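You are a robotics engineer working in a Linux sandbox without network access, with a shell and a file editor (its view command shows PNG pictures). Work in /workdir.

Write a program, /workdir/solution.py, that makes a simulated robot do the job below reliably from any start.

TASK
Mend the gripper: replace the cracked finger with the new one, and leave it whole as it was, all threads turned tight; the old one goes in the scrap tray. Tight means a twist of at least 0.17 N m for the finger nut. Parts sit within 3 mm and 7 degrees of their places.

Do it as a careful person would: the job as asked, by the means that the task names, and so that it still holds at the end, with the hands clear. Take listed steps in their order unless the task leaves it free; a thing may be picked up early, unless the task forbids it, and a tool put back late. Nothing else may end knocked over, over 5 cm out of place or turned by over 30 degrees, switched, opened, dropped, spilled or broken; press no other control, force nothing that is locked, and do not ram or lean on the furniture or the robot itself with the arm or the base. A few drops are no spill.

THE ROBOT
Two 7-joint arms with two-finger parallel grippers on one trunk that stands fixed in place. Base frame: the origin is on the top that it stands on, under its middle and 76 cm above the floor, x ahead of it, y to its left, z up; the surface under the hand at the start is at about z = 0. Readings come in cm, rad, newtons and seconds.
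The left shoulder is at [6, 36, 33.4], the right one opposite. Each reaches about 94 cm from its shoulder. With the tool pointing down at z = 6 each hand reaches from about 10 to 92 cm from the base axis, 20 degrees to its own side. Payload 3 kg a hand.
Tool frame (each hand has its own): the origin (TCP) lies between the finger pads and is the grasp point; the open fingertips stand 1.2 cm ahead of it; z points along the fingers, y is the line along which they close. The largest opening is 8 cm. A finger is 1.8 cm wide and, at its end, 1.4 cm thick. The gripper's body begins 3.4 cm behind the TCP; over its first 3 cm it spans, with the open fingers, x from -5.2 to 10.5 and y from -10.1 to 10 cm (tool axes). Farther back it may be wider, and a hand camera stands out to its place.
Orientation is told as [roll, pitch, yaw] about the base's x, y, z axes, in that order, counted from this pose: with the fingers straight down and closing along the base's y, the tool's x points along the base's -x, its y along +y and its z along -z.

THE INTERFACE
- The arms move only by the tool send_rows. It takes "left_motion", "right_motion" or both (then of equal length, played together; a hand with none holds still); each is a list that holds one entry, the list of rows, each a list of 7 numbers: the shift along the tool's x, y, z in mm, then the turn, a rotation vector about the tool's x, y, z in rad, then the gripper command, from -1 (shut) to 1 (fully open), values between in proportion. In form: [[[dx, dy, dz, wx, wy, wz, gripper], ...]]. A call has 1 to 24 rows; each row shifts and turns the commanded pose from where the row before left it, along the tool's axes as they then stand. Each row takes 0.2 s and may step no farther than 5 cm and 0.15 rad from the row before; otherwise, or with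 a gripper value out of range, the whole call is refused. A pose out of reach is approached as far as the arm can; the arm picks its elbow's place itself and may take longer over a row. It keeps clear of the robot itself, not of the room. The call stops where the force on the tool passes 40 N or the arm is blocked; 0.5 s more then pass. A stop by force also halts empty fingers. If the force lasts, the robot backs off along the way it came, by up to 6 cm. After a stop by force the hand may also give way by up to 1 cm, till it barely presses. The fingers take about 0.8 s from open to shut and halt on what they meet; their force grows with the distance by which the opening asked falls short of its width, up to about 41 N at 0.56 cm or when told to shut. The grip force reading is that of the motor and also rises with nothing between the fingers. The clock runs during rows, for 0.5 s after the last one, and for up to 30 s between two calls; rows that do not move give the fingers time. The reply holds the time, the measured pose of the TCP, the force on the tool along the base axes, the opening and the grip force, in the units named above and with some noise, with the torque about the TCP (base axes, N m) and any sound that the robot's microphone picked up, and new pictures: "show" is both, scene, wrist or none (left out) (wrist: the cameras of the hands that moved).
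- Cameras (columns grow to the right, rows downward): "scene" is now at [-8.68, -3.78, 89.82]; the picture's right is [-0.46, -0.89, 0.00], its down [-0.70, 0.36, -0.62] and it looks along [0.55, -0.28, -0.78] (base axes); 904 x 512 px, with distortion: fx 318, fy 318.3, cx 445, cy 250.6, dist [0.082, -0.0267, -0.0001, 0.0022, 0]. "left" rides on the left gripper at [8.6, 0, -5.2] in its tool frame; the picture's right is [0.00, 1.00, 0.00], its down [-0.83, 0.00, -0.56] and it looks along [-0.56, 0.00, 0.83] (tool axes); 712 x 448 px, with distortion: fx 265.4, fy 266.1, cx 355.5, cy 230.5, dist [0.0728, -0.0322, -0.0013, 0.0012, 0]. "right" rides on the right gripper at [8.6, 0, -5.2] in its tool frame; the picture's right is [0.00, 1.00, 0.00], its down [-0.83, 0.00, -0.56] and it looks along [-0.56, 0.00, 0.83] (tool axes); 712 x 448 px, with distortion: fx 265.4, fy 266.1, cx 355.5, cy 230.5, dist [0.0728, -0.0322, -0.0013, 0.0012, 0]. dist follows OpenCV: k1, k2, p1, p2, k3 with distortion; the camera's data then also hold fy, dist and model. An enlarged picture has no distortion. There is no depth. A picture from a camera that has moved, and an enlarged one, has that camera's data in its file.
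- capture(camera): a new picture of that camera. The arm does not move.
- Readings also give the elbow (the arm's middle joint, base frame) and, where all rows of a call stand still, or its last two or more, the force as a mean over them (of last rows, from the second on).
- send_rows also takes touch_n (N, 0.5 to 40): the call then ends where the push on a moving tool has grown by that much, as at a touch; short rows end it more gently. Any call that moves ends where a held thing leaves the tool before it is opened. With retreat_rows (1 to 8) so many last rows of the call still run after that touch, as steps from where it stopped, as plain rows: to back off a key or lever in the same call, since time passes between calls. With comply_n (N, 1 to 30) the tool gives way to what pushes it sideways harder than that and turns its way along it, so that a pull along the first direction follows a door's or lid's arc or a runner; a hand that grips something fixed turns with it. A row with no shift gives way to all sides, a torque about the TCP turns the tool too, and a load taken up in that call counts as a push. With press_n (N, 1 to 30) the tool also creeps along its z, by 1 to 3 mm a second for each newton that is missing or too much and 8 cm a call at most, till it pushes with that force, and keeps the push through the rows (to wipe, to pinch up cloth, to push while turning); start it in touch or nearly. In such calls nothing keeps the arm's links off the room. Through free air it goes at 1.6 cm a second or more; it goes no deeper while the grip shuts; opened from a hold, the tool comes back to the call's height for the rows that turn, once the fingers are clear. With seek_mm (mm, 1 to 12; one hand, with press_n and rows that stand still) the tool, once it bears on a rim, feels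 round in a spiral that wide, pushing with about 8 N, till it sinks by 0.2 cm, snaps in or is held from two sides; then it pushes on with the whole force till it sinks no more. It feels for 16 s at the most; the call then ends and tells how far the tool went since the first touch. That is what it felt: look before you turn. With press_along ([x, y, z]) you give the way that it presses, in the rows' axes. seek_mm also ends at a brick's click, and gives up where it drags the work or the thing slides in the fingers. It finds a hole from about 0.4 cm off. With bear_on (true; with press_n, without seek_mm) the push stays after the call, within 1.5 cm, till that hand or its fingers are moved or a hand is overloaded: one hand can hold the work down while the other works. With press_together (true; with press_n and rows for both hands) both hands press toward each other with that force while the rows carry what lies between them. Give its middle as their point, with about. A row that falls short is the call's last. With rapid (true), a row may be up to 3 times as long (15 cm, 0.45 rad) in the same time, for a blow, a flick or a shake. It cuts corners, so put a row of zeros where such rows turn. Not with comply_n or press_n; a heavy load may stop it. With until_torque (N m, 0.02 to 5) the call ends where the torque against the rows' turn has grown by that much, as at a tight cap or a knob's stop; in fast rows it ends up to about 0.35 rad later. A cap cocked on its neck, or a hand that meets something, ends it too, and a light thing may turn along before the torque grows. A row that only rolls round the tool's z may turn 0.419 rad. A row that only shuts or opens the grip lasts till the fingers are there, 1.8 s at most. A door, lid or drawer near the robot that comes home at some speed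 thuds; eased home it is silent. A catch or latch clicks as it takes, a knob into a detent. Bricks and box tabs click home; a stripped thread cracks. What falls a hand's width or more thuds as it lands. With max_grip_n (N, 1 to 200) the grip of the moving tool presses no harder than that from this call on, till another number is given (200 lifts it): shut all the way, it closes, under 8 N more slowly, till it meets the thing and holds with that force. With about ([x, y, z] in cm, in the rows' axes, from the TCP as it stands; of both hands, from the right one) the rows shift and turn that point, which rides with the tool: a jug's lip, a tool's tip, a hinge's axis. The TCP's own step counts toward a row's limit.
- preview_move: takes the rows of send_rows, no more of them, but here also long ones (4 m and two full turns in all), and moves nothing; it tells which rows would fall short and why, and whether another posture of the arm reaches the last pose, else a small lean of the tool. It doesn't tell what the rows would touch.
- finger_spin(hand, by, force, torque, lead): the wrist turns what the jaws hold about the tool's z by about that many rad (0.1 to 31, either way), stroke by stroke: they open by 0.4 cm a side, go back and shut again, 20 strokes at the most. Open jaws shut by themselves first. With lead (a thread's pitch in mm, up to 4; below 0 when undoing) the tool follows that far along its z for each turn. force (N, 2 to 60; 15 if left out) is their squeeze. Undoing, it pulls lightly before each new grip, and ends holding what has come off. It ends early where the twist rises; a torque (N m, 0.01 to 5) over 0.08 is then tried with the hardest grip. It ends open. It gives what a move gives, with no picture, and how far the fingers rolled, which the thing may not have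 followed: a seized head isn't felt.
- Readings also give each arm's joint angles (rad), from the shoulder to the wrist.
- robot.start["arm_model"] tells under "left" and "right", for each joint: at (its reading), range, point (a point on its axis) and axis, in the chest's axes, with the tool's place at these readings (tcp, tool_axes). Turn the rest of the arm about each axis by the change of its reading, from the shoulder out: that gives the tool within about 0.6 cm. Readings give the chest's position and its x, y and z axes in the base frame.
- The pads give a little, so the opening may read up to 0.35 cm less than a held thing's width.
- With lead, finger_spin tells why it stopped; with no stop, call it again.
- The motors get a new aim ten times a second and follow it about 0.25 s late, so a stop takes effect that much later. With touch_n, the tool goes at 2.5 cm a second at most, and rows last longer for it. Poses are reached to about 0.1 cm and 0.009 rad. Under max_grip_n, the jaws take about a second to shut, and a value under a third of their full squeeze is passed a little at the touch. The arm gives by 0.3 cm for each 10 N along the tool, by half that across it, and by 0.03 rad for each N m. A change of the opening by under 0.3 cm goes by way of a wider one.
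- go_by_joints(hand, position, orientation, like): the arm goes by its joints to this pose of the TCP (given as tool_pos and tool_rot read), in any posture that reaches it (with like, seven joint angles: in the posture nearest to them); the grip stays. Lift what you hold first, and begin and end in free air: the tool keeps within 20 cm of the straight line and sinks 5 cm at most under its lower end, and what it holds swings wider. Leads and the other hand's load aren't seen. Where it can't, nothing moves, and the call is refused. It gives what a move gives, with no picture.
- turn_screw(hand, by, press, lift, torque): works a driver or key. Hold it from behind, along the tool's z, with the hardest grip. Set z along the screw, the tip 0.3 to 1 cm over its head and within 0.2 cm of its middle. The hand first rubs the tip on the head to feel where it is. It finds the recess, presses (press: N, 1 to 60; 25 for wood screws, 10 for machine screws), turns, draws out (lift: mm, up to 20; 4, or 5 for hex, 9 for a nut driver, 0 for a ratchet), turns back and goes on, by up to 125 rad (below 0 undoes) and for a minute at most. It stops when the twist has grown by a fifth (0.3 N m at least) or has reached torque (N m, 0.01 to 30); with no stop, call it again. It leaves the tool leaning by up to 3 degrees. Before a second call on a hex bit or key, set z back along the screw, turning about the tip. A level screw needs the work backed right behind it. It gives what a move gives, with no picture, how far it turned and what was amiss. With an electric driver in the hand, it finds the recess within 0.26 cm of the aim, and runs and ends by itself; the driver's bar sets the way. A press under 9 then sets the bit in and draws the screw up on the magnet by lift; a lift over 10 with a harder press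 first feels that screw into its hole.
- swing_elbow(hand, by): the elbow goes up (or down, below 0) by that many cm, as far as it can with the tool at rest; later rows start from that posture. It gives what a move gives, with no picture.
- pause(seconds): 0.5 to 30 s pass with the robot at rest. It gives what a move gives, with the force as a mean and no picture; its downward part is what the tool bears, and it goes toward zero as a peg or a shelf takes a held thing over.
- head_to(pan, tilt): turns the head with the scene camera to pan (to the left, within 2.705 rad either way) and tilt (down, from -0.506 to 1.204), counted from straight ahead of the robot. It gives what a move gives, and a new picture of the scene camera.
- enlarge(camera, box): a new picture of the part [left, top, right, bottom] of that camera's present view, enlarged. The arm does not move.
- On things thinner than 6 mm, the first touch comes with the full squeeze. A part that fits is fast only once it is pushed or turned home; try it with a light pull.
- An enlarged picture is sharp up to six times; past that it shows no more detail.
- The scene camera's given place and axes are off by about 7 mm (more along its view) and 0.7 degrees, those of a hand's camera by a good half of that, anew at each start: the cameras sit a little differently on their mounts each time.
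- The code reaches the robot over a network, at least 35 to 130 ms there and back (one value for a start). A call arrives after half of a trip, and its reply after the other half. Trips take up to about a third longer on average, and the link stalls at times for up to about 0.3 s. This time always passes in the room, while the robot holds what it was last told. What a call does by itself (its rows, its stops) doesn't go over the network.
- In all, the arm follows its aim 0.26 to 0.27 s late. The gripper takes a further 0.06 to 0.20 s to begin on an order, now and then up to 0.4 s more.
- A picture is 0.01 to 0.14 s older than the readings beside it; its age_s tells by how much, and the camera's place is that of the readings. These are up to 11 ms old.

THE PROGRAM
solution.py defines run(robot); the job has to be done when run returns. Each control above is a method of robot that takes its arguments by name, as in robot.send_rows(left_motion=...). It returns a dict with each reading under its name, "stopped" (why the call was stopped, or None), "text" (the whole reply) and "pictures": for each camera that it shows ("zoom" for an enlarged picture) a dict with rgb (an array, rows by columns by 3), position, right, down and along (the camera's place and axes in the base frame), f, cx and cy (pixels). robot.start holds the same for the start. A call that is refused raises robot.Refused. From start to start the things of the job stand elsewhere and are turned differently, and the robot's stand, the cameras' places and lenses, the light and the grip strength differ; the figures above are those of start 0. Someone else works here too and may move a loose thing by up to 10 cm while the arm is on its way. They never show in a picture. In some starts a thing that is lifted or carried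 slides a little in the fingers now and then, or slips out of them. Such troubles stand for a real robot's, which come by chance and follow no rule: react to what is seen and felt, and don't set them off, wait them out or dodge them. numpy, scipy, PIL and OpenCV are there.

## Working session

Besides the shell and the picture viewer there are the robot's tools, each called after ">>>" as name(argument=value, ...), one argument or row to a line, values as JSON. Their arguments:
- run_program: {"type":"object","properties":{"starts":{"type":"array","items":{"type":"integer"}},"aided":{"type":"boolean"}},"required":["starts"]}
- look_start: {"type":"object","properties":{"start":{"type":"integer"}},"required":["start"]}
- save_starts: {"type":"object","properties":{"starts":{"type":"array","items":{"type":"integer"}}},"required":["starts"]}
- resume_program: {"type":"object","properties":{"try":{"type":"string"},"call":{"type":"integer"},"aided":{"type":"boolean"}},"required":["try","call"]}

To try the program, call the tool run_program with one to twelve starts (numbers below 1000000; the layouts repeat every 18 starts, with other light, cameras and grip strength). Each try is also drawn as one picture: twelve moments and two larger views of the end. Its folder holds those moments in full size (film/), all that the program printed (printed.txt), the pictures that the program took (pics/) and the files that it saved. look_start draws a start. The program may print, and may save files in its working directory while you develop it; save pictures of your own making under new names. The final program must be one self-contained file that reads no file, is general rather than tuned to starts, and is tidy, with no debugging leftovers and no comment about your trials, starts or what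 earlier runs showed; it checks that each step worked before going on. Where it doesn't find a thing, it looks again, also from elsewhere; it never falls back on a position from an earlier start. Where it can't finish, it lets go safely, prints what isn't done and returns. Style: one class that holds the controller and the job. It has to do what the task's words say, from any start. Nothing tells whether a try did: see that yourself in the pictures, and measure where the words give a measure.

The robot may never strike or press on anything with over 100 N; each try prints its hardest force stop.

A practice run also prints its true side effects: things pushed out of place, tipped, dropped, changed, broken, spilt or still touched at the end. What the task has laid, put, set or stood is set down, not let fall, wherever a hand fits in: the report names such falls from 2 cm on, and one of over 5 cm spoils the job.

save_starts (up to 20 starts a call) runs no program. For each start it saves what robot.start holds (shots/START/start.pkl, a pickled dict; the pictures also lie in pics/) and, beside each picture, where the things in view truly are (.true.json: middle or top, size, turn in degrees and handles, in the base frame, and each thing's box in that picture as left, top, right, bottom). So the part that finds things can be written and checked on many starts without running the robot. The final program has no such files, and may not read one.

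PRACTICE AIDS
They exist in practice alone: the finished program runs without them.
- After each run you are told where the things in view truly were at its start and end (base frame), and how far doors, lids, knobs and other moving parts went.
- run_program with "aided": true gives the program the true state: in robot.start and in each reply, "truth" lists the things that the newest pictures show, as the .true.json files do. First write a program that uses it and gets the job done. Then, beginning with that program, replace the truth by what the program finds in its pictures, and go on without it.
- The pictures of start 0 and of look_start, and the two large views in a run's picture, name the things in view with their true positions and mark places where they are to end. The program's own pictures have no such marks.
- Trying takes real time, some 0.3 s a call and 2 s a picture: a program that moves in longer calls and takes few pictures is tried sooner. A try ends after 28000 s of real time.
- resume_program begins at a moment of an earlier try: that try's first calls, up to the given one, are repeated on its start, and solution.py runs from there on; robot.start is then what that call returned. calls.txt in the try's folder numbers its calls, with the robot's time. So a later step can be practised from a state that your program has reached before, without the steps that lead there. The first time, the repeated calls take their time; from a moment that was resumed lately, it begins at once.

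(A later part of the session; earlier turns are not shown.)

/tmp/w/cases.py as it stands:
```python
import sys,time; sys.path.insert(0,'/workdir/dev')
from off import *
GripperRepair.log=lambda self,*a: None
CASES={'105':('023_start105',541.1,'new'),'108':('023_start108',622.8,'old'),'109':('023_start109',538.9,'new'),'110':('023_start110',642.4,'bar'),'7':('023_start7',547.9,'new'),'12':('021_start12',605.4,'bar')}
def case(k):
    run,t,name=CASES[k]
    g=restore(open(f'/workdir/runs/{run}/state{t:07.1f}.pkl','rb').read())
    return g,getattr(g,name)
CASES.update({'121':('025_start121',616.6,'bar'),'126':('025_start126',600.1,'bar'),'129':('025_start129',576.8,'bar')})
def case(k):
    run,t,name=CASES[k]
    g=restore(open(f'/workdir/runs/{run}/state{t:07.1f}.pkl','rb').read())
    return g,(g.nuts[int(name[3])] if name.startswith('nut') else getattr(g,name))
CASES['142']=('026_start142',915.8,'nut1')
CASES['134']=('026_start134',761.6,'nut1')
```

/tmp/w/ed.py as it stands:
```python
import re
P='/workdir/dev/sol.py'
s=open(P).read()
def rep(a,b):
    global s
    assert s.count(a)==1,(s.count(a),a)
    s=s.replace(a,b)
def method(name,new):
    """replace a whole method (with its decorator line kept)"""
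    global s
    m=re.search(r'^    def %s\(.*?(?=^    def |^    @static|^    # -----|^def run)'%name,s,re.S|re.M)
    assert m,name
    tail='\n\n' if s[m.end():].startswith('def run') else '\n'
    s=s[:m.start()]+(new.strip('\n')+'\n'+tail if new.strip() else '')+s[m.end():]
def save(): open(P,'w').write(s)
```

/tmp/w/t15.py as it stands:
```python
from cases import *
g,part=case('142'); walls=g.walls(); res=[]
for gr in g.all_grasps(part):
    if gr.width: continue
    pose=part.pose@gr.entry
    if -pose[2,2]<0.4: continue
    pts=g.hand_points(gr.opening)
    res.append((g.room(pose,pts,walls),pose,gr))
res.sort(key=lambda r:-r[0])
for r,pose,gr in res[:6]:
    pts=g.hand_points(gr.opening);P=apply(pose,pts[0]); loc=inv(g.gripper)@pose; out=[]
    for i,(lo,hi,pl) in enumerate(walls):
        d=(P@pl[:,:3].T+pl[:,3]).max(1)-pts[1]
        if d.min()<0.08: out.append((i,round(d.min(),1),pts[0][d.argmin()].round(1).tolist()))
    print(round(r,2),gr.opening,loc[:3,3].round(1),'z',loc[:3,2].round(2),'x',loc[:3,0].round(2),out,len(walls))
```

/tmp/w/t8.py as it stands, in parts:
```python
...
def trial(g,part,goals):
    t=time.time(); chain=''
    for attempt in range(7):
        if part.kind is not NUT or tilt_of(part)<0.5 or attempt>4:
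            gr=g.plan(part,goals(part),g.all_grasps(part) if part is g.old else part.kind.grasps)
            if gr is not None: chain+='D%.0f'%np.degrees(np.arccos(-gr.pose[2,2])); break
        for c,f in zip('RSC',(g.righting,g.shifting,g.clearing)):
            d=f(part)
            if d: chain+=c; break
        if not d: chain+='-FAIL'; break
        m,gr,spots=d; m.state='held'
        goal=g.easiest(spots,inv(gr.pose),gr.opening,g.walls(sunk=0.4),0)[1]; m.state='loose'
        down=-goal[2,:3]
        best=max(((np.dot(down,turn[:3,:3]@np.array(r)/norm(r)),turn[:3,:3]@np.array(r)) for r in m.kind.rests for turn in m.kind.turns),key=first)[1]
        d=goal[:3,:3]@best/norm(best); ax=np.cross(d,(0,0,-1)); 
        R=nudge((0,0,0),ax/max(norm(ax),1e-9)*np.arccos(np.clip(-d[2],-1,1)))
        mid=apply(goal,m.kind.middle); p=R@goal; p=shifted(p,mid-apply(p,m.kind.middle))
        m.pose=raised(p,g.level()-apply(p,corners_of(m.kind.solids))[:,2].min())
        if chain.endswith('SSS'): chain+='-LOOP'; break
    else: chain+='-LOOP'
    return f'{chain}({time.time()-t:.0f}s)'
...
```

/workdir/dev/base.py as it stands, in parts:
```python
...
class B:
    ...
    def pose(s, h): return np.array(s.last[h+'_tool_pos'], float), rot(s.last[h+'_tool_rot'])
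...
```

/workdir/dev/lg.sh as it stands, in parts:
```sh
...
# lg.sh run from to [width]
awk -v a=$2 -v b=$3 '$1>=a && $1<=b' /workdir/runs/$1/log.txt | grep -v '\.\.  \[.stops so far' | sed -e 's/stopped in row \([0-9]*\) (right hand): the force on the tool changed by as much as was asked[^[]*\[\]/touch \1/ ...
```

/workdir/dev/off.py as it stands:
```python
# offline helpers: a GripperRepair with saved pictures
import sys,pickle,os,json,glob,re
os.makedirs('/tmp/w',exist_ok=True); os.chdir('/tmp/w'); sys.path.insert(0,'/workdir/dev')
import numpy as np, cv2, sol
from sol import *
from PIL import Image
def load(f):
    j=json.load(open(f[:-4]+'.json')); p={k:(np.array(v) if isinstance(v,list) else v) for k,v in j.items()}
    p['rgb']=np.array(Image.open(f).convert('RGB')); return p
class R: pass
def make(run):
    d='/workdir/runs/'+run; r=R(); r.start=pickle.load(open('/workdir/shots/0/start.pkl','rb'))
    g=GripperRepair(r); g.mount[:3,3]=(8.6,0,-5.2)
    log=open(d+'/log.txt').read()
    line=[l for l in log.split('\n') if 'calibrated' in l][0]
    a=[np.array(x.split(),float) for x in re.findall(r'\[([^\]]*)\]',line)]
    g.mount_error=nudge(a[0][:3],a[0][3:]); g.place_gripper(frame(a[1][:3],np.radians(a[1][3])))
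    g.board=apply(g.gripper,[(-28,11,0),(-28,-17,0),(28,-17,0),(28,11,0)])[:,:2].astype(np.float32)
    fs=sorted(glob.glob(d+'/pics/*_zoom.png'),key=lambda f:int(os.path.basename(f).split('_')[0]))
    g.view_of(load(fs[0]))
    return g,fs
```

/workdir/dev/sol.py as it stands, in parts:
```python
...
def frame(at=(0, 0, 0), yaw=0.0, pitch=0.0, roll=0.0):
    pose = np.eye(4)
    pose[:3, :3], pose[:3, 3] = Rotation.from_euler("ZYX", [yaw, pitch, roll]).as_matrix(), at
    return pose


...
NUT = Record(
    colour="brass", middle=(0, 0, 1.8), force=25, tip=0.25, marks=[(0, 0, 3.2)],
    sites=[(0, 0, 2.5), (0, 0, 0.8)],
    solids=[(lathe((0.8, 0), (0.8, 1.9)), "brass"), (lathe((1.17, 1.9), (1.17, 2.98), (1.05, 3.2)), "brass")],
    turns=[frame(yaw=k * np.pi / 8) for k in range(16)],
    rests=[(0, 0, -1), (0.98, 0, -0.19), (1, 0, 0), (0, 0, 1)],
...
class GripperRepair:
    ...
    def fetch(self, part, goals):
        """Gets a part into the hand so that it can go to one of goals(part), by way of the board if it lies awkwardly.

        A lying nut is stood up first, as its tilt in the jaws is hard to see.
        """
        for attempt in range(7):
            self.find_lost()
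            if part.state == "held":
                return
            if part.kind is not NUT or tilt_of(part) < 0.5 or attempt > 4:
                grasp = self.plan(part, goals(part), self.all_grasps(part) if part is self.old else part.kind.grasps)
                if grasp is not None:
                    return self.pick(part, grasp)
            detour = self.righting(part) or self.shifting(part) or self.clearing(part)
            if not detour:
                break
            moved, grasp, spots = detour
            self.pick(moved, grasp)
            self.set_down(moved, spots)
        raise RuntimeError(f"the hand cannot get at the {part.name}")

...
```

```bash
cd /workdir && cat > /tmp/w/e13.py <<'E'
exec(open('/tmp/w/ed.py').read())
rep('''            if part.state == "held":
                return
''','''            if part.state == "held":
                return
            if part.kind is NUT:  # it is round, so its y axis may be taken to be level
                part.pose = part.pose @ frame(yaw=np.arctan2(part.pose[2, 1], part.pose[2, 0]))
''')
save()
E
python3 /tmp/w/e13.py; cd /tmp/w; cat >> cases.py <<'E'
CASES['148']=('027_start148',930.2,'nut0'); CASES['150']=('027_start150',638.6,'nut0'); CASES['144']=('027_start144',1309.1,'nut1'); CASES['154']=('027_start154',974.6,'nut0')
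E
sed -i 's/^        if part.kind is not NUT or tilt_of(part)<0.5 or attempt>4:/        if part.kind is NUT: part.pose=part.pose@frame(yaw=np.arctan2(part.pose[2,1],part.pose[2,0]))\n&/' t8.py; (python3 t8.py 148 144 154 & python3 t8.py 150; wait); python3 t7.py 150; sed -i "s/case('142')/case(sys.argv[1])/" t15.py; python3 t15.py 150 | sed 's/np.float64//g' | cut -c1-250; grep "FOUND\|TRUE finger nut" /workdir/runs/027_start150/log.txt | grep " 2\.[0-9]" | head
```

```text
148 finger nut 2376 24 True SRD0(22s)
144 finger nut 2376 24 True RD0(2s)
150 finger nut 2376 24 True -FAIL(27s)
154 finger nut 2376 24 True SRD0(20s)
150 finger nut [ 8.8 -5.3 -7.6] {'lean': 268, 'jaws': 2112, 'body H,x': 296, 'body H,board': 14, 'body board': 33, 'body H,board,x': 11, 'body board,x': 2} spots 24
[]
-0.39 8 [10.6 -7.  -6.9] z [ 0.09  0.42 -0.9 ] x [-0.19 -0.88 -0.43] [(0, (-0.4), [-5.4, 2.5, -4.6]), (1, (-0.2), [-0.4, 5.4, 1.3])] 30
-0.41 4.41035249746148 [ 8.8 -6.6 -6.8] z [-0.02  0.43 -0.9 ] x [ 0.04 -0.9  -0.43] [(0, (-0.4), [-5.4, -0.5, -4.6]), (7, (-0.0), [-5.4, 0.5, -4.6]), (10, (0.0), [-5.4, 1.5, -4.6])] 30
-0.47 8 [10.6 -6.4 -6.9] z [-0.02  0.43 -0.9 ] x [ 0.04 -0.9  -0.43] [(0, (-0.5), [-5.4, 1.5, -4.6]), (7, (-0.1), [-5.4, 2.5, -4.6]), (10, (-0.1), [-5.4, 2.5, -4.6])] 30
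-0.48 8 [ 7.  -6.6 -6.9] z [-0.02  0.43 -0.9 ] x [ 0.04 -0.9  -0.43] [(0, (-0.5), [-5.4, -2.5, -4.6]), (7, (-0.1), [-5.4, -1.5, -4.6]), (10, (-0.1), [-5.4, -0.5, -4.6])] 30
-0.51 8 [ 8.4 -7.2 -6.6] z [-0.39  0.2  -0.9 ] x [ 0.8  -0.42 -0.43] [(0, (-0.5), [-0.9, -4.0, 1.3]), (7, (-0.1), [-5.4, -2.5, -4.6]), (10, (-0.1), [-5.4, -2.5, -4.6])] 30
-0.56 4.41035249746148 [ 8.8 -6.4 -7.1] z [-0.02  0.43 -0.9 ] x [ 0.04 -0.9  -0.43] [(0, (-0.6), [-5.4, -0.5, -4.6]), (1, (0.1), [-0.9, 2.2, 1.3]), (7, (-0.2), [-5.4, 0.5, -4.6]), (10, (-0.1), [-5.4, 1.5, -4.6])] 30
   79.3   FOUND scrap tray loose [ 39.63 -41.77   2.25] [ 39.64 -41.75   0.75  44.99  -0.99   0.26]
  207.3       TRUE finger nut (62.7, -23.5, 2.0, -170.0, 78)
  367.2       TRUE finger nut (74.9, -14.2, 2.5, 88.0, 180)
  387.7   FOUND finger nut loose [ 74.96 -14.27   2.31] [ 74.95 -14.28   4.11 170.95   0.07 179.69]
```

```bash
cd /workdir && wc -l dev/sol.py && cat dev/build.py && grep -n "all_grasps" dev/sol.py
```

```text
1577 dev/sol.py
import sys,base64,re
src=open('/workdir/dev/sol.py').read()
if len(sys.argv)>1 and sys.argv[1]=='final':
    src=''.join(l for l in src.splitlines(True) if not l.rstrip().endswith('#D'))
if len(sys.argv)>1 and sys.argv[1]=='resume':   # resume RUN TIME
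    d='/workdir/runs/'+sys.argv[2]; t=float(sys.argv[3])
    src=src.replace('RESUME = None','RESUME = %r'%base64.b64encode(open(f'{d}/state{t:07.1f}.pkl','rb').read()).decode())
    print('call',[l.strip() for l in open(d+'/calls.txt') if re.match(r'\d+ [\d.]+ s',l) and float(l.split()[1])<=t+0.01][-1])
if len(sys.argv)>1 and sys.argv[1]=='inject':
    src=src.replace('INJECT = 0 ','INJECT = %s '%sys.argv[2])
open('/workdir/solution.py','w').write(src)
compile(src,'solution.py','exec'); print(len(src.splitlines()),'lines')
1168:    def all_grasps(part):
1206:        grasp = self.plan(part, spots, self.all_grasps(part))
1234:                grasp = self.plan(part, goals(part), self.all_grasps(part) if part is self.old else part.kind.grasps)
1458:        elif part.state == "loose" and self.in_tray() and not self.plan(part, spots(part), self.all_grasps(part)):
```

```bash
cd /workdir && sed -n 1,420p dev/sol.py
```

```text
"""Replaces the cracked finger of a parallel gripper that stands on a service board.

The right hand does the job and its camera does the looking. Every part is a few convex solids with a
colour: they are matched to pictures to find the part, and they are the obstacles that moves are planned
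round. Lengths are in cm, angles in rad, and poses are 4 x 4 matrices in the base frame.
"""
from contextlib import suppress
from itertools import product
from types import SimpleNamespace as Record

import cv2
import numpy as np
from numpy.linalg import inv, norm
from scipy.ndimage import gaussian_filter1d
from scipy.optimize import least_squares
from scipy.spatial import ConvexHull
from scipy.spatial.transform import Rotation
LOG = open("log.txt", "w")  #D
INJECT = 0  #D
import warnings; warnings.filterwarnings("ignore", "Gimbal")  #D
np.set_printoptions(precision=3, suppress=True, linewidth=200)  #D


# ---------------------------------------------------------------- geometry

def frame(at=(0, 0, 0), yaw=0.0, pitch=0.0, roll=0.0):
    pose = np.eye(4)
    pose[:3, :3], pose[:3, 3] = Rotation.from_euler("ZYX", [yaw, pitch, roll]).as_matrix(), at
    return pose


def nudge(shift, turn):
    pose = np.eye(4)
    pose[:3, :3], pose[:3, 3] = cv2.Rodrigues(np.array(turn, float))[0], shift
    return pose


def turn_of(pose):
    return Rotation.from_matrix(pose[:3, :3]).as_rotvec()


def yaw_of(pose):
    return np.arctan2(pose[1, 0], pose[0, 0])


def apply(pose, points):
    return np.asarray(points, float) @ pose[:3, :3].T + pose[:3, 3]


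def shifted(pose, shift):
    pose = pose.copy()
    pose[:3, 3] += shift
    return pose


def raised(pose, height):
    return shifted(pose, (0, 0, height))


def adjusted(pose, pivot, x):
    """The pose shifted by x[:3] and turned by x[3:6] about a pivot, both along the axes of that pivot."""
    return pivot @ nudge(x[:3], x[3:6]) @ inv(pivot) @ pose


def box(x0, x1, y0, y1, z0, z1):
    return np.array([[x, y, z] for x in (x0, x1) for y in (y0, y1) for z in (z0, z1)], float)


def lathe(*rings, sides=24):
    angles = np.arange(sides) * 2 * np.pi / sides
    return np.vstack([np.c_[r * np.cos(angles), r * np.sin(angles), np.full(sides, z)] for r, z in rings])


def placed(pose, solids):
    return [(apply(pose, corners), colour) for corners, colour in solids]


def corners_of(solids):
    return np.vstack([corners for corners, _ in solids])


def size_of(kind):
    return norm(corners_of(kind.solids) - kind.middle, axis=1).max()


def tilt_of(part):
    return np.arccos(min(1, max((part.pose @ turn)[2, 2] for turn in part.kind.turns)))


def crossing(eyes, rays):
    """The point nearest to some lines, and how far it is from the farthest of them."""
    across = [np.eye(3) - np.outer(ray, ray) / (ray @ ray) for ray in rays]
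    point = np.linalg.solve(sum(across) + 1e-9 * np.eye(3), sum(a @ eye for a, eye in zip(across, eyes)))
    return point, max(norm(a @ (point - eye)) for a, eye in zip(across, eyes))


def planes_of(corners):
    return np.unique(ConvexHull(corners).equations.round(5), axis=0)


def skin(corners, gap):
    """Points about gap apart on the surface of the box round the corners."""
    low, high = corners.min(0), corners.max(0)
    axes = [np.linspace(a, b, int(np.ceil((b - a) / gap)) + 1) for a, b in zip(low, high)]
    points = np.stack(np.meshgrid(*axes), -1).reshape(-1, 3)
    return points[((points == low) | (points == high)).any(1)]


def first(items):
    return items[0]


def ramp(x, low, high):
    return np.clip((x - low) / (high - low), 0, 1)


# ---------------------------------------------------------------- the hand and the parts

FINGERS_DOWN = np.diag([-1.0, 1.0, -1.0, 1.0])
PAD = box(-0.9, 0.9, 0, 1.4, -0.9, 1.27)
KNUCKLE = box(-1.05, 1.05, 0.4, 2.6, -3.4, -1.4)
HAND_BODY = np.vstack([skin(box(-2.5, 2.5, -10.2, 10.2, -10, -3.4), 1.0),
                       skin(box(-5.4, -2.5, -2.5, 2.5, -10, -4.6), 1.0),
                       skin(box(2.5, 10.6, -2.5, 2.5, -10, -4.4), 1.0),
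                       lathe((5, -11), (7.5, -12.5), (10, -13), (10, -15), (9, -18), (9, -22), sides=40)])
# Balls round the wrist and the forearm: offsets from the wrist along the fifth and sixth joints' axes, and radius.
FOREARM = np.array([(0, 0, 5.5), (0, 3.5, 5.5), (0, 7.5, 5.5), (-7, 8, 4.5), (-14, 7, 4.5), (-22, 0, 6.5), (-30, 0, 6.5)])


def grasps(at, yaws, leans, backs, width, opening, cost=0.0, aside=0.0):
    """Tool poses in a part's frame: the jaws shut on the origin of the pose at, which lies back ahead of the TCP.

    The hand comes down at entry. Where that is aside, one jaw sweeps the part to the middle.
    """
    poses = [(at @ frame(yaw=yaw, pitch=lean) @ FINGERS_DOWN @ frame((0, 0, -back)), 0.5 * abs(lean) + 0.4 * k)
             for yaw in yaws for lean in leans for k, back in enumerate(backs)]
    return [Record(pose=pose, entry=shifted(pose, aside * pose[:3, 1]), width=width, opening=opening, cost=cost + extra)
            for pose, extra in poses]


def either_way(*angles):
    return [sign * angle for angle in angles for sign in (1, -1)]


def finger(colour, pad_colour):
    """Origin under the plate, between its holes; x points away from the blade."""
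    blade = np.array([[x, y, z] for x, z in ((-4.8, 0), (-3.3, 0), (-3.3, 0.8), (-4.8, 6.4), (-4.12, 6.4))
                      for y in (-1.19, 1.19)])
    leans = [0, *either_way(0.3, 0.6, 0.9, 1.15)]
    return Record(
        colour=colour, middle=(-1.8, 0, 2.2), force=40, tip=0.7, turns=[np.eye(4)],
        marks=[(-2.2, y, 0.8) for y in (-2.3, 2.3)],
        sites=[(-4.45, 0, 5.4), (-4.1, 0, 2.8)] + [(x, y, 0.4) for x in (0.5, -2.5) for y in (-2.4, 2.4)],
        solids=[(box(-3.4, 1.47, -3.28, 3.28, 0, 0.8), colour), (blade, colour),
                (box(-5.1, -4.8, -1.1, 1.1, 3.2, 6.2), pad_colour)],
        rests=[(0, 0, -1), (-1, 0, -0.094), (0, 0.937, 0.35), (0, -0.937, 0.35), (0.708, 0, 0.706)],
        grasps=grasps(frame((-4.45, 0, 5.2)), (0, np.pi), leans, (0.5, 1.1), 2.38, 3.8)
        + grasps(frame((-4.48, 0, 5.0), pitch=-0.033), either_way(np.pi / 2), leans, [0.5], 1.2, 2.8, cost=0.8)
        + grasps(frame((-4.3, 0, 3.6), pitch=-1.8), (0, np.pi), leans[:5], [0.4], 2.38, 3.8, cost=1.5))


OLD_FINGER, NEW_FINGER = finger("beige", "beige"), finger("blue", None)
BAR = Record(
    colour="red", middle=(0, 0, 0.6), force=30, tip=0.65, marks=[(0, 0, 1.2)],
    sites=[(0, y, 0.6) for y in (0, -2.4, 2.4)],
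    solids=[(box(-0.87, 0.87, -3.28, 3.28, 0, 1.2), "red")],
    turns=[frame((0, 0, 0.6), yaw, pitch) @ frame((0, 0, -0.6)) for yaw in (0, np.pi) for pitch in (0, np.pi)],
    rests=[(0, 0, -1), (1, 0, 0)],
    # The pads stay a gap above the bar's underside, as the finger beneath it is just as wide.
    grasps=[grasps(frame((x * np.sign(lean), 0, gap - apply(frame(pitch=lean) @ FINGERS_DOWN, PAD)[:, 2].min())),
                   [0], [lean], [0], 6.56, 8, cost)[0]
            for x, gap, cost in ((0.25, 0.25, 0), (0.25, 0.45, 0.4), (0.85, 0.25, 1.5), (1.25, 0.25, 3))
            for lean in either_way(0.2, 0.5, 0.8, 1.05) if x < abs(lean) * 3])
NUT = Record(
    colour="brass", middle=(0, 0, 1.8), force=25, tip=0.25, marks=[(0, 0, 3.2)],
    sites=[(0, 0, 2.5), (0, 0, 0.8)],
    solids=[(lathe((0.8, 0), (0.8, 1.9)), "brass"), (lathe((1.17, 1.9), (1.17, 2.98), (1.05, 3.2)), "brass")],
    turns=[frame(yaw=k * np.pi / 8) for k in range(16)],
    rests=[(0, 0, -1), (0.98, 0, -0.19), (1, 0, 0), (0, 0, 1)],
    grasps=grasps(frame((0, 0, 2.55)), [0], [0, *either_way(0.3, 0.55, 0.8, 1.05)], (0.45, 0.8), 2.3, 3.6)
    + grasps(frame((0, 0, 0.6)), [0], either_way(2.1, 2.35, 2.6), [1.0], 1.6, 3.6))
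TRAY_FLOOR = 0.45
TRAY = Record(
    colour="red", middle=(0, 0, 1.5), turns=[np.eye(4), frame(yaw=np.pi)], rests=[(0, 0, -1)],
    solids=[(box(-5.3, 5.3, -7.8, 7.8, 0, TRAY_FLOOR), "red")] + [
        (apply(frame(yaw=k * np.pi / 2), [(out - inner, side * (along - 0.6), z) for inner in (0, 0.4) for side in (1, -1)
                                          for out, along, z in ((x - 0.7, y - 0.7, 0), (x, y, 3))]), "red")
        for k, (x, y) in enumerate(((6, 8.5), (8.5, 6)) * 2)])

# The gripper's frame lies on top of its carriages, with x toward the cracked finger.
GRIPPER_HEIGHT, BOARD_THICKNESS = 8.8, 0.9
HOUSING = [(box(-9.5, 9.5, -3.7, 3.7, -GRIPPER_HEIGHT, -0.1), None),
           (box(-7.8, 7.8, -5.1, 5.1, -GRIPPER_HEIGHT, -7.6), None)]
STUD_X, STUD_Y, STUD_TOP = 6.8, 2.3, 3.2
BAR_SEAT, NUT_SEAT = 0.8, 2.0
THREAD_LENGTH, THREAD_PITCH = 0.7, 0.1
TIGHT = 0.17
TIGHTENING_GRIP = 32  # N; the pads slip at about twice that twist, which spares the thread
NUT_OPENING = 3.1
ARM_GIVE = 0.015  # cm for each N across the tool


class GripperRepair:
    def __init__(self, robot):
        self.robot = robot
        self.now = robot.start
        self.aim = self.tool()
        self.opening = self.jaw_order = 8
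        self.arm = self.now["arm_model"]["right"]
        self.chest = np.eye(4)
        self.chest[:3, :3], self.chest[:3, 3] = np.transpose(self.now["chest axes"]), self.now["chest position"]
        self.shoulder = apply(self.chest, self.arm["point"][0])
        self.lens = self.now["pictures"]["right"]
        self.mount = inv(self.aim) @ self.camera_pose(self.lens)
        self.mount_error = np.eye(4)
        self.white, self.board_warmth = None, 0.0
        self.gripper = self.board = self.held = None
        self.keep_out = []
        self.rearward = []  # the yaw at which the jaws hide nothing of the board from the camera, once it is known

        def part(name, kind, seat, state="mounted"):
            return Record(name=name, kind=kind, seat=seat, state=state, pose=None, hold=None, grasp=None, width=None)

        near, far = frame((STUD_X, 0, 0)), frame((-STUD_X, 0, 0), np.pi)
        self.old = part("cracked finger", OLD_FINGER, near)
        self.new = part("new finger", NEW_FINGER, near, "lost")
        self.bar = part("clamp bar", BAR, raised(near, BAR_SEAT))
        self.nuts, self.far_nuts = ([part("finger nut", NUT, side @ frame((0, y, NUT_SEAT))) for y in (-STUD_Y, STUD_Y)]
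                                    for side in (near, far))
        self.tray = part("scrap tray", TRAY, None, "lost")
        self.parts = [self.old, self.new, self.bar, *self.nuts, *self.far_nuts, self.tray,
                      part("sound finger", NEW_FINGER, far), part("clamp bar", BAR, raised(far, BAR_SEAT))]
        self.truth, self.drops, self.rng = {}, 0, np.random.default_rng(int(self.lens["f"] * 1000))  #D

    def log(self, *words):  #D
        print(f"{self.now['t']:7.1f}", *words, file=LOG, flush=True)  #D
    def pp(self, pose):  #D
        return np.r_[pose[:3, 3], np.degrees(Rotation.from_matrix(pose[:3, :3]).as_euler("ZYX"))].round(2)  #D
    def note_truth(self, reply):  #D
        now = {}  #D
        for x in reply.get("truth", []):  #D
            if "centre" in x and x["name"] in ("finger nut", "clamp bar", "cracked finger", "new finger", "gripper", "scrap tray", "gripper leaflet"):  #D
                now.setdefault(x["name"], []).append((*x["centre"], x["yaw"], x["tilt"]))  #D
        for name, items in now.items():  #D
            old = self.truth.setdefault(name, [])  #D
            for it in items:  #D
                if not any(norm(np.subtract(it[:3], o[:3])) < 0.35 and abs(it[4] - o[4]) < 3 for o in old):  #D
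                    self.log("      TRUE", name, it); old.append(it)  #D
    def draw(self, view, solids, tag):  #D
        im = np.ascontiguousarray(view.rgb.astype(np.uint8)[:, :, ::-1])  #D
        for corners, colour in solids:  #D
            cv2.polylines(im, [cv2.convexHull((self.project(view, corners) * 16).astype(np.int32))], True, (0, 255, 0), 1, cv2.LINE_AA, 4)  #D
        cv2.imwrite(f"d{self.now['t']:07.1f}_{tag}.jpg", im)  #D
    # ------------------------------------------------------------ moving

    def tool(self, hand="right"):
        roll, pitch, yaw = self.now[hand + "_tool_rot"]
        return frame(self.now[hand + "_tool_pos"], yaw, pitch, roll) @ FINGERS_DOWN

    def azimuth(self, at):
        return np.arctan2(at[1] - self.shoulder[1], at[0] - self.shoulder[0])

    def yaw_range(self, at):
        """The least and the greatest yaw that the wrist allows over a point, with some room to spare."""
        low, high = self.arm["range"][6]
        return self.azimuth(at) - high + 0.45, self.azimuth(at) - low - 0.35

    def angles(self, pose):
        """Yaw, pitch and roll of a tool pose, the yaw counted the way the wrist can turn."""
        yaw, pitch, roll = Rotation.from_matrix((pose @ FINGERS_DOWN)[:3, :3]).as_euler("ZYX")
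        middle = np.mean(self.yaw_range(pose[:3, 3]))
        return np.array([middle + (yaw - middle + np.pi) % (2 * np.pi) - np.pi, pitch, roll])

    def posture(self, pose):
        """The arm at a pose with its elbow on top: its joint angles, how far they stay from their limits, its elbow,
        and balls (centres, radii) that cover its links."""
        azimuth = self.azimuth(pose[:3, 3])
        joints = np.array([azimuth, 0.3, 0, 2.0, 0, 0.9, azimuth - self.angles(pose)[0]])
        home, spare = np.eye(4), -1.0
        home[:3, :3], home[:3, 3] = np.transpose(self.arm["tool_axes"]), self.arm["tcp"]
        for _ in range(25):
            chain, lines = self.chest, []
            for point, axis, angle in zip(self.arm["point"], np.array(self.arm["axis"]), joints - self.arm["at"]):
                lines.append((apply(chain, point), chain[:3, :3] @ axis))
                chain = chain @ nudge(point, axis * angle) @ nudge(np.negative(point), (0, 0, 0))
            tool, (points, axes) = chain @ home, np.transpose(lines, (1, 0, 2))
            error = np.r_[(pose[:3, 3] - tool[:3, 3]) / 30, turn_of(pose @ inv(tool))]
            if norm(error) < 0.003:
                low, high = np.transpose(self.arm["range"])
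                spare = min((joints - low).min(), (high - joints).min(), joints[3] - 0.55)
                break
            jacobian = np.c_[np.cross(axes, tool[:3, 3] - points) / 30, axes].T
            jacobian[:, 2] = 0
            joints += np.clip(np.linalg.lstsq(jacobian, error, rcond=None)[0], -0.4, 0.4)
        return Record(joints=joints, spare=spare, elbow=points[3],
                      links=(points[5] + FOREARM[:, :2] @ axes[4:6], FOREARM[:, 2]))

    def path(self, start, goal, step, turn):
        angles = self.angles(start)
        shift, change = goal[:3, 3] - start[:3, 3], self.angles(goal) - angles
        count = int(max(1, np.ceil(norm(shift) / step), np.ceil(abs(change).sum() / turn)))
        return [frame(start[:3, 3] + shift * k / count, *(angles + change * k / count)) @ FINGERS_DOWN
                for k in range(1, count + 1)]

    def send(self, steps, **options):
        """Plays steps (shift, turn) given in the tool's axes. False if a touch or twist that was asked for ended them."""
        if INJECT > 0 and self.held and len(steps) > 3 and not options and self.drops < 3 and self.rng.random() < INJECT * (1.6 if self.held.kind is NUT else 0.7):  #D
            self.drops += 1; cut = steps[:self.rng.integers(1, len(steps))]; self.send(cut, show="none")  #D
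            part, self.held = self.held, None; part.state, part.pose = "lost", self.tool() @ part.hold  #D
            self.log("INJECT", part.name, apply(inv(self.gripper), apply(part.pose, part.kind.middle)).round(1))  #D
            self.open_jaws(min(8, part.width + 1.0)); self.move(still=3); self.shut_jaws(part.kind.force)  #D
            raise RuntimeError(f"the {part.name} was dropped on purpose")  #D
        for k in range(0, len(steps), 24):
            rows = [[*map(float, np.r_[shift * 10, turn].round(3)), round(self.jaw_order / 4 - 1, 3)]
                    for shift, turn in steps[k:k + 24]]
            self.now = self.robot.send_rows(right_motion=[rows], **options)
            self.note_truth(self.now)  #D
            extra = [l for l in self.now["text"].split("\n") if not l.startswith(("t:", "left", "right_", "chest", "head", "right joints", "stopped", "stops so far"))]  #D
            if extra or self.now["stopped"]: self.log("   ..", (self.now["stopped"] or "")[:110], extra, self.now["right_ft_force"])  #D
            for shift, turn in steps[k:k + 24]:
                self.aim = self.aim @ nudge(shift, turn)
            stopped = self.now["stopped"] or ""
            short = "out of reach" in self.now["text"] or norm(self.tool()[:3, 3] - self.aim[:3, 3]) > 1.5
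            if stopped or short:
                self.aim = self.tool()
            if self.held and ("left the tool" in stopped or self.now["right_grip_width"] < 0.6 * self.held.width):
                part, self.held = self.held, None
                part.state, part.pose = "lost", self.tool() @ part.hold
                raise RuntimeError(f"the {part.name} slipped out of the hand")
            if stopped and options.keys() & {"touch_n", "until_torque", "seek_mm"}:
                return False
            if stopped or short:
                raise RuntimeError("the arm did not get to its goal")
        return True

    def move(self, *goals, step=4.0, still=0, **options):
        """Goes through the poses in straight lines."""
        steps, aim, rest = [], self.aim, (np.zeros(3), np.zeros(3))
        for goal in goals:
            if np.allclose(goal, aim, atol=0.004):
                continue
            steps += [rest] * bool(steps)
            for pose in self.path(aim, goal, step, 0.14):
                change = inv(aim) @ pose
                steps.append((change[:3, 3].round(2), turn_of(change).round(3)))
                aim = aim @ nudge(*steps[-1])
        return self.send(steps + [rest] * still or [rest], **options)

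    def roll(self, angle, advance=0.0, **options):
        """Turns about the tool's z (clockwise from above for angles over 0) and advances along it."""
        shares = np.linspace(0, 1, int(abs(angle) / 0.41) + 2)
        shifts, turns = np.diff((shares * advance).round(2)), np.diff((shares * angle).round(3))
        return self.send([(np.array([0, 0, s]), np.array([0, 0, t])) for s, t in zip(shifts, turns)], **options)

    def open_jaws(self, width):
        self.opening = self.jaw_order = width
        self.move(still=1)

    def shut_jaws(self, force):
        self.jaw_order = 0
        self.move(max_grip_n=force)
        self.opening = self.now["right_grip_width"]
        return self.opening

    def straighten(self):
        """Puts the elbow back on top. The hand swings wide meanwhile, so this is done high up and well out."""
        azimuth = self.azimuth(self.aim[:3, 3])
        pose = frame(self.shoulder + (62 * np.cos(azimuth), 62 * np.sin(azimuth), 5), azimuth) @ FINGERS_DOWN
        self.move(raised(self.aim, max(0, pose[2, 3] - self.aim[2, 3])), pose)
        self.now = self.robot.go_by_joints(hand="right", position=pose[:3, 3].tolist(), orientation=[0, 0, float(azimuth)],
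                                           like=self.posture(pose).joints.tolist())
        self.log("   straightened", self.now["right_joint angles"], self.now["stopped"])  #D
        self.aim = self.tool()
        if self.now["stopped"]:
            raise RuntimeError("the arm was stopped while it changed its posture")

    def route(self, goal, inward):
        """Corners of the lowest clear way to a pose, its middle drawn that far toward the shoulder, and poses on it."""
        walls, points, ends = self.walls(aloft=True), self.hand_points(), [self.aim, goal]
        if inward:
            middle = self.path(self.aim, goal, 1, 0.1)
            middle = middle[len(middle) // 2]
            azimuth = self.azimuth(middle[:3, 3])
            ends.insert(1, shifted(middle, (-inward * np.cos(azimuth), -inward * np.sin(azimuth), 0)))
        for height in np.arange(min(pose[2, 3] for pose in ends), 70, 0.5):
            corners = [raised(pose, max(0, height - pose[2, 3])) for pose in ends]
            poses = corners[:1] + [pose for leg in zip(corners, corners[1:]) for pose in self.path(*leg, 1.5, 0.12)]
            if (all(self.room(pose, points, walls) > 0.9 for pose in poses)
                    and all(self.arm_room(pose, walls) > 1.5 for pose in poses[::-3])):
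                return corners, poses
        raise RuntimeError("there is no clear way for the hand")

    def travel(self, goal, opening=None):
        """Goes up, across and down to a pose, no higher than it takes to clear everything."""
        if abs(self.now["right_joint angles"][2]) > 0.9 and not self.held:
            self.log("   POSTURE", self.now["right_joint angles"])  #D
            self.straighten()
        if opening:
            self.opening = self.jaw_order = opening
        for inward in (0, 8, 16):
            corners, poses = self.route(goal, inward)
            if all(self.posture(pose).spare > 0 for pose in poses[3::4]):
                break
        if inward: self.log("   inward", inward)  #D
        way, step = [], 3 if self.held else 4
        for start, corner in zip([self.aim] + corners, corners):
            for pose in self.path(start, corner, 1.5, 0.12):
                if pose[:3, 2] @ self.aim[:3, 2] < np.cos(0.35):
                    self.move(*way, pose, step=step)
                    self.lift_elbow()
                    way = []
            way.append(corner)
        self.move(*way, goal, step=step, still=1)
        self.lift_elbow()

    def lift_elbow(self):
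        """The elbow sinks as the tool leans sideways, and has to be put back on top."""
        if norm(self.now["right_elbow"] - self.posture(self.aim).elbow) > 7:
            before = self.now["right_joint angles"]  #D
            self.now = self.robot.swing_elbow(hand="right", by=25)
```

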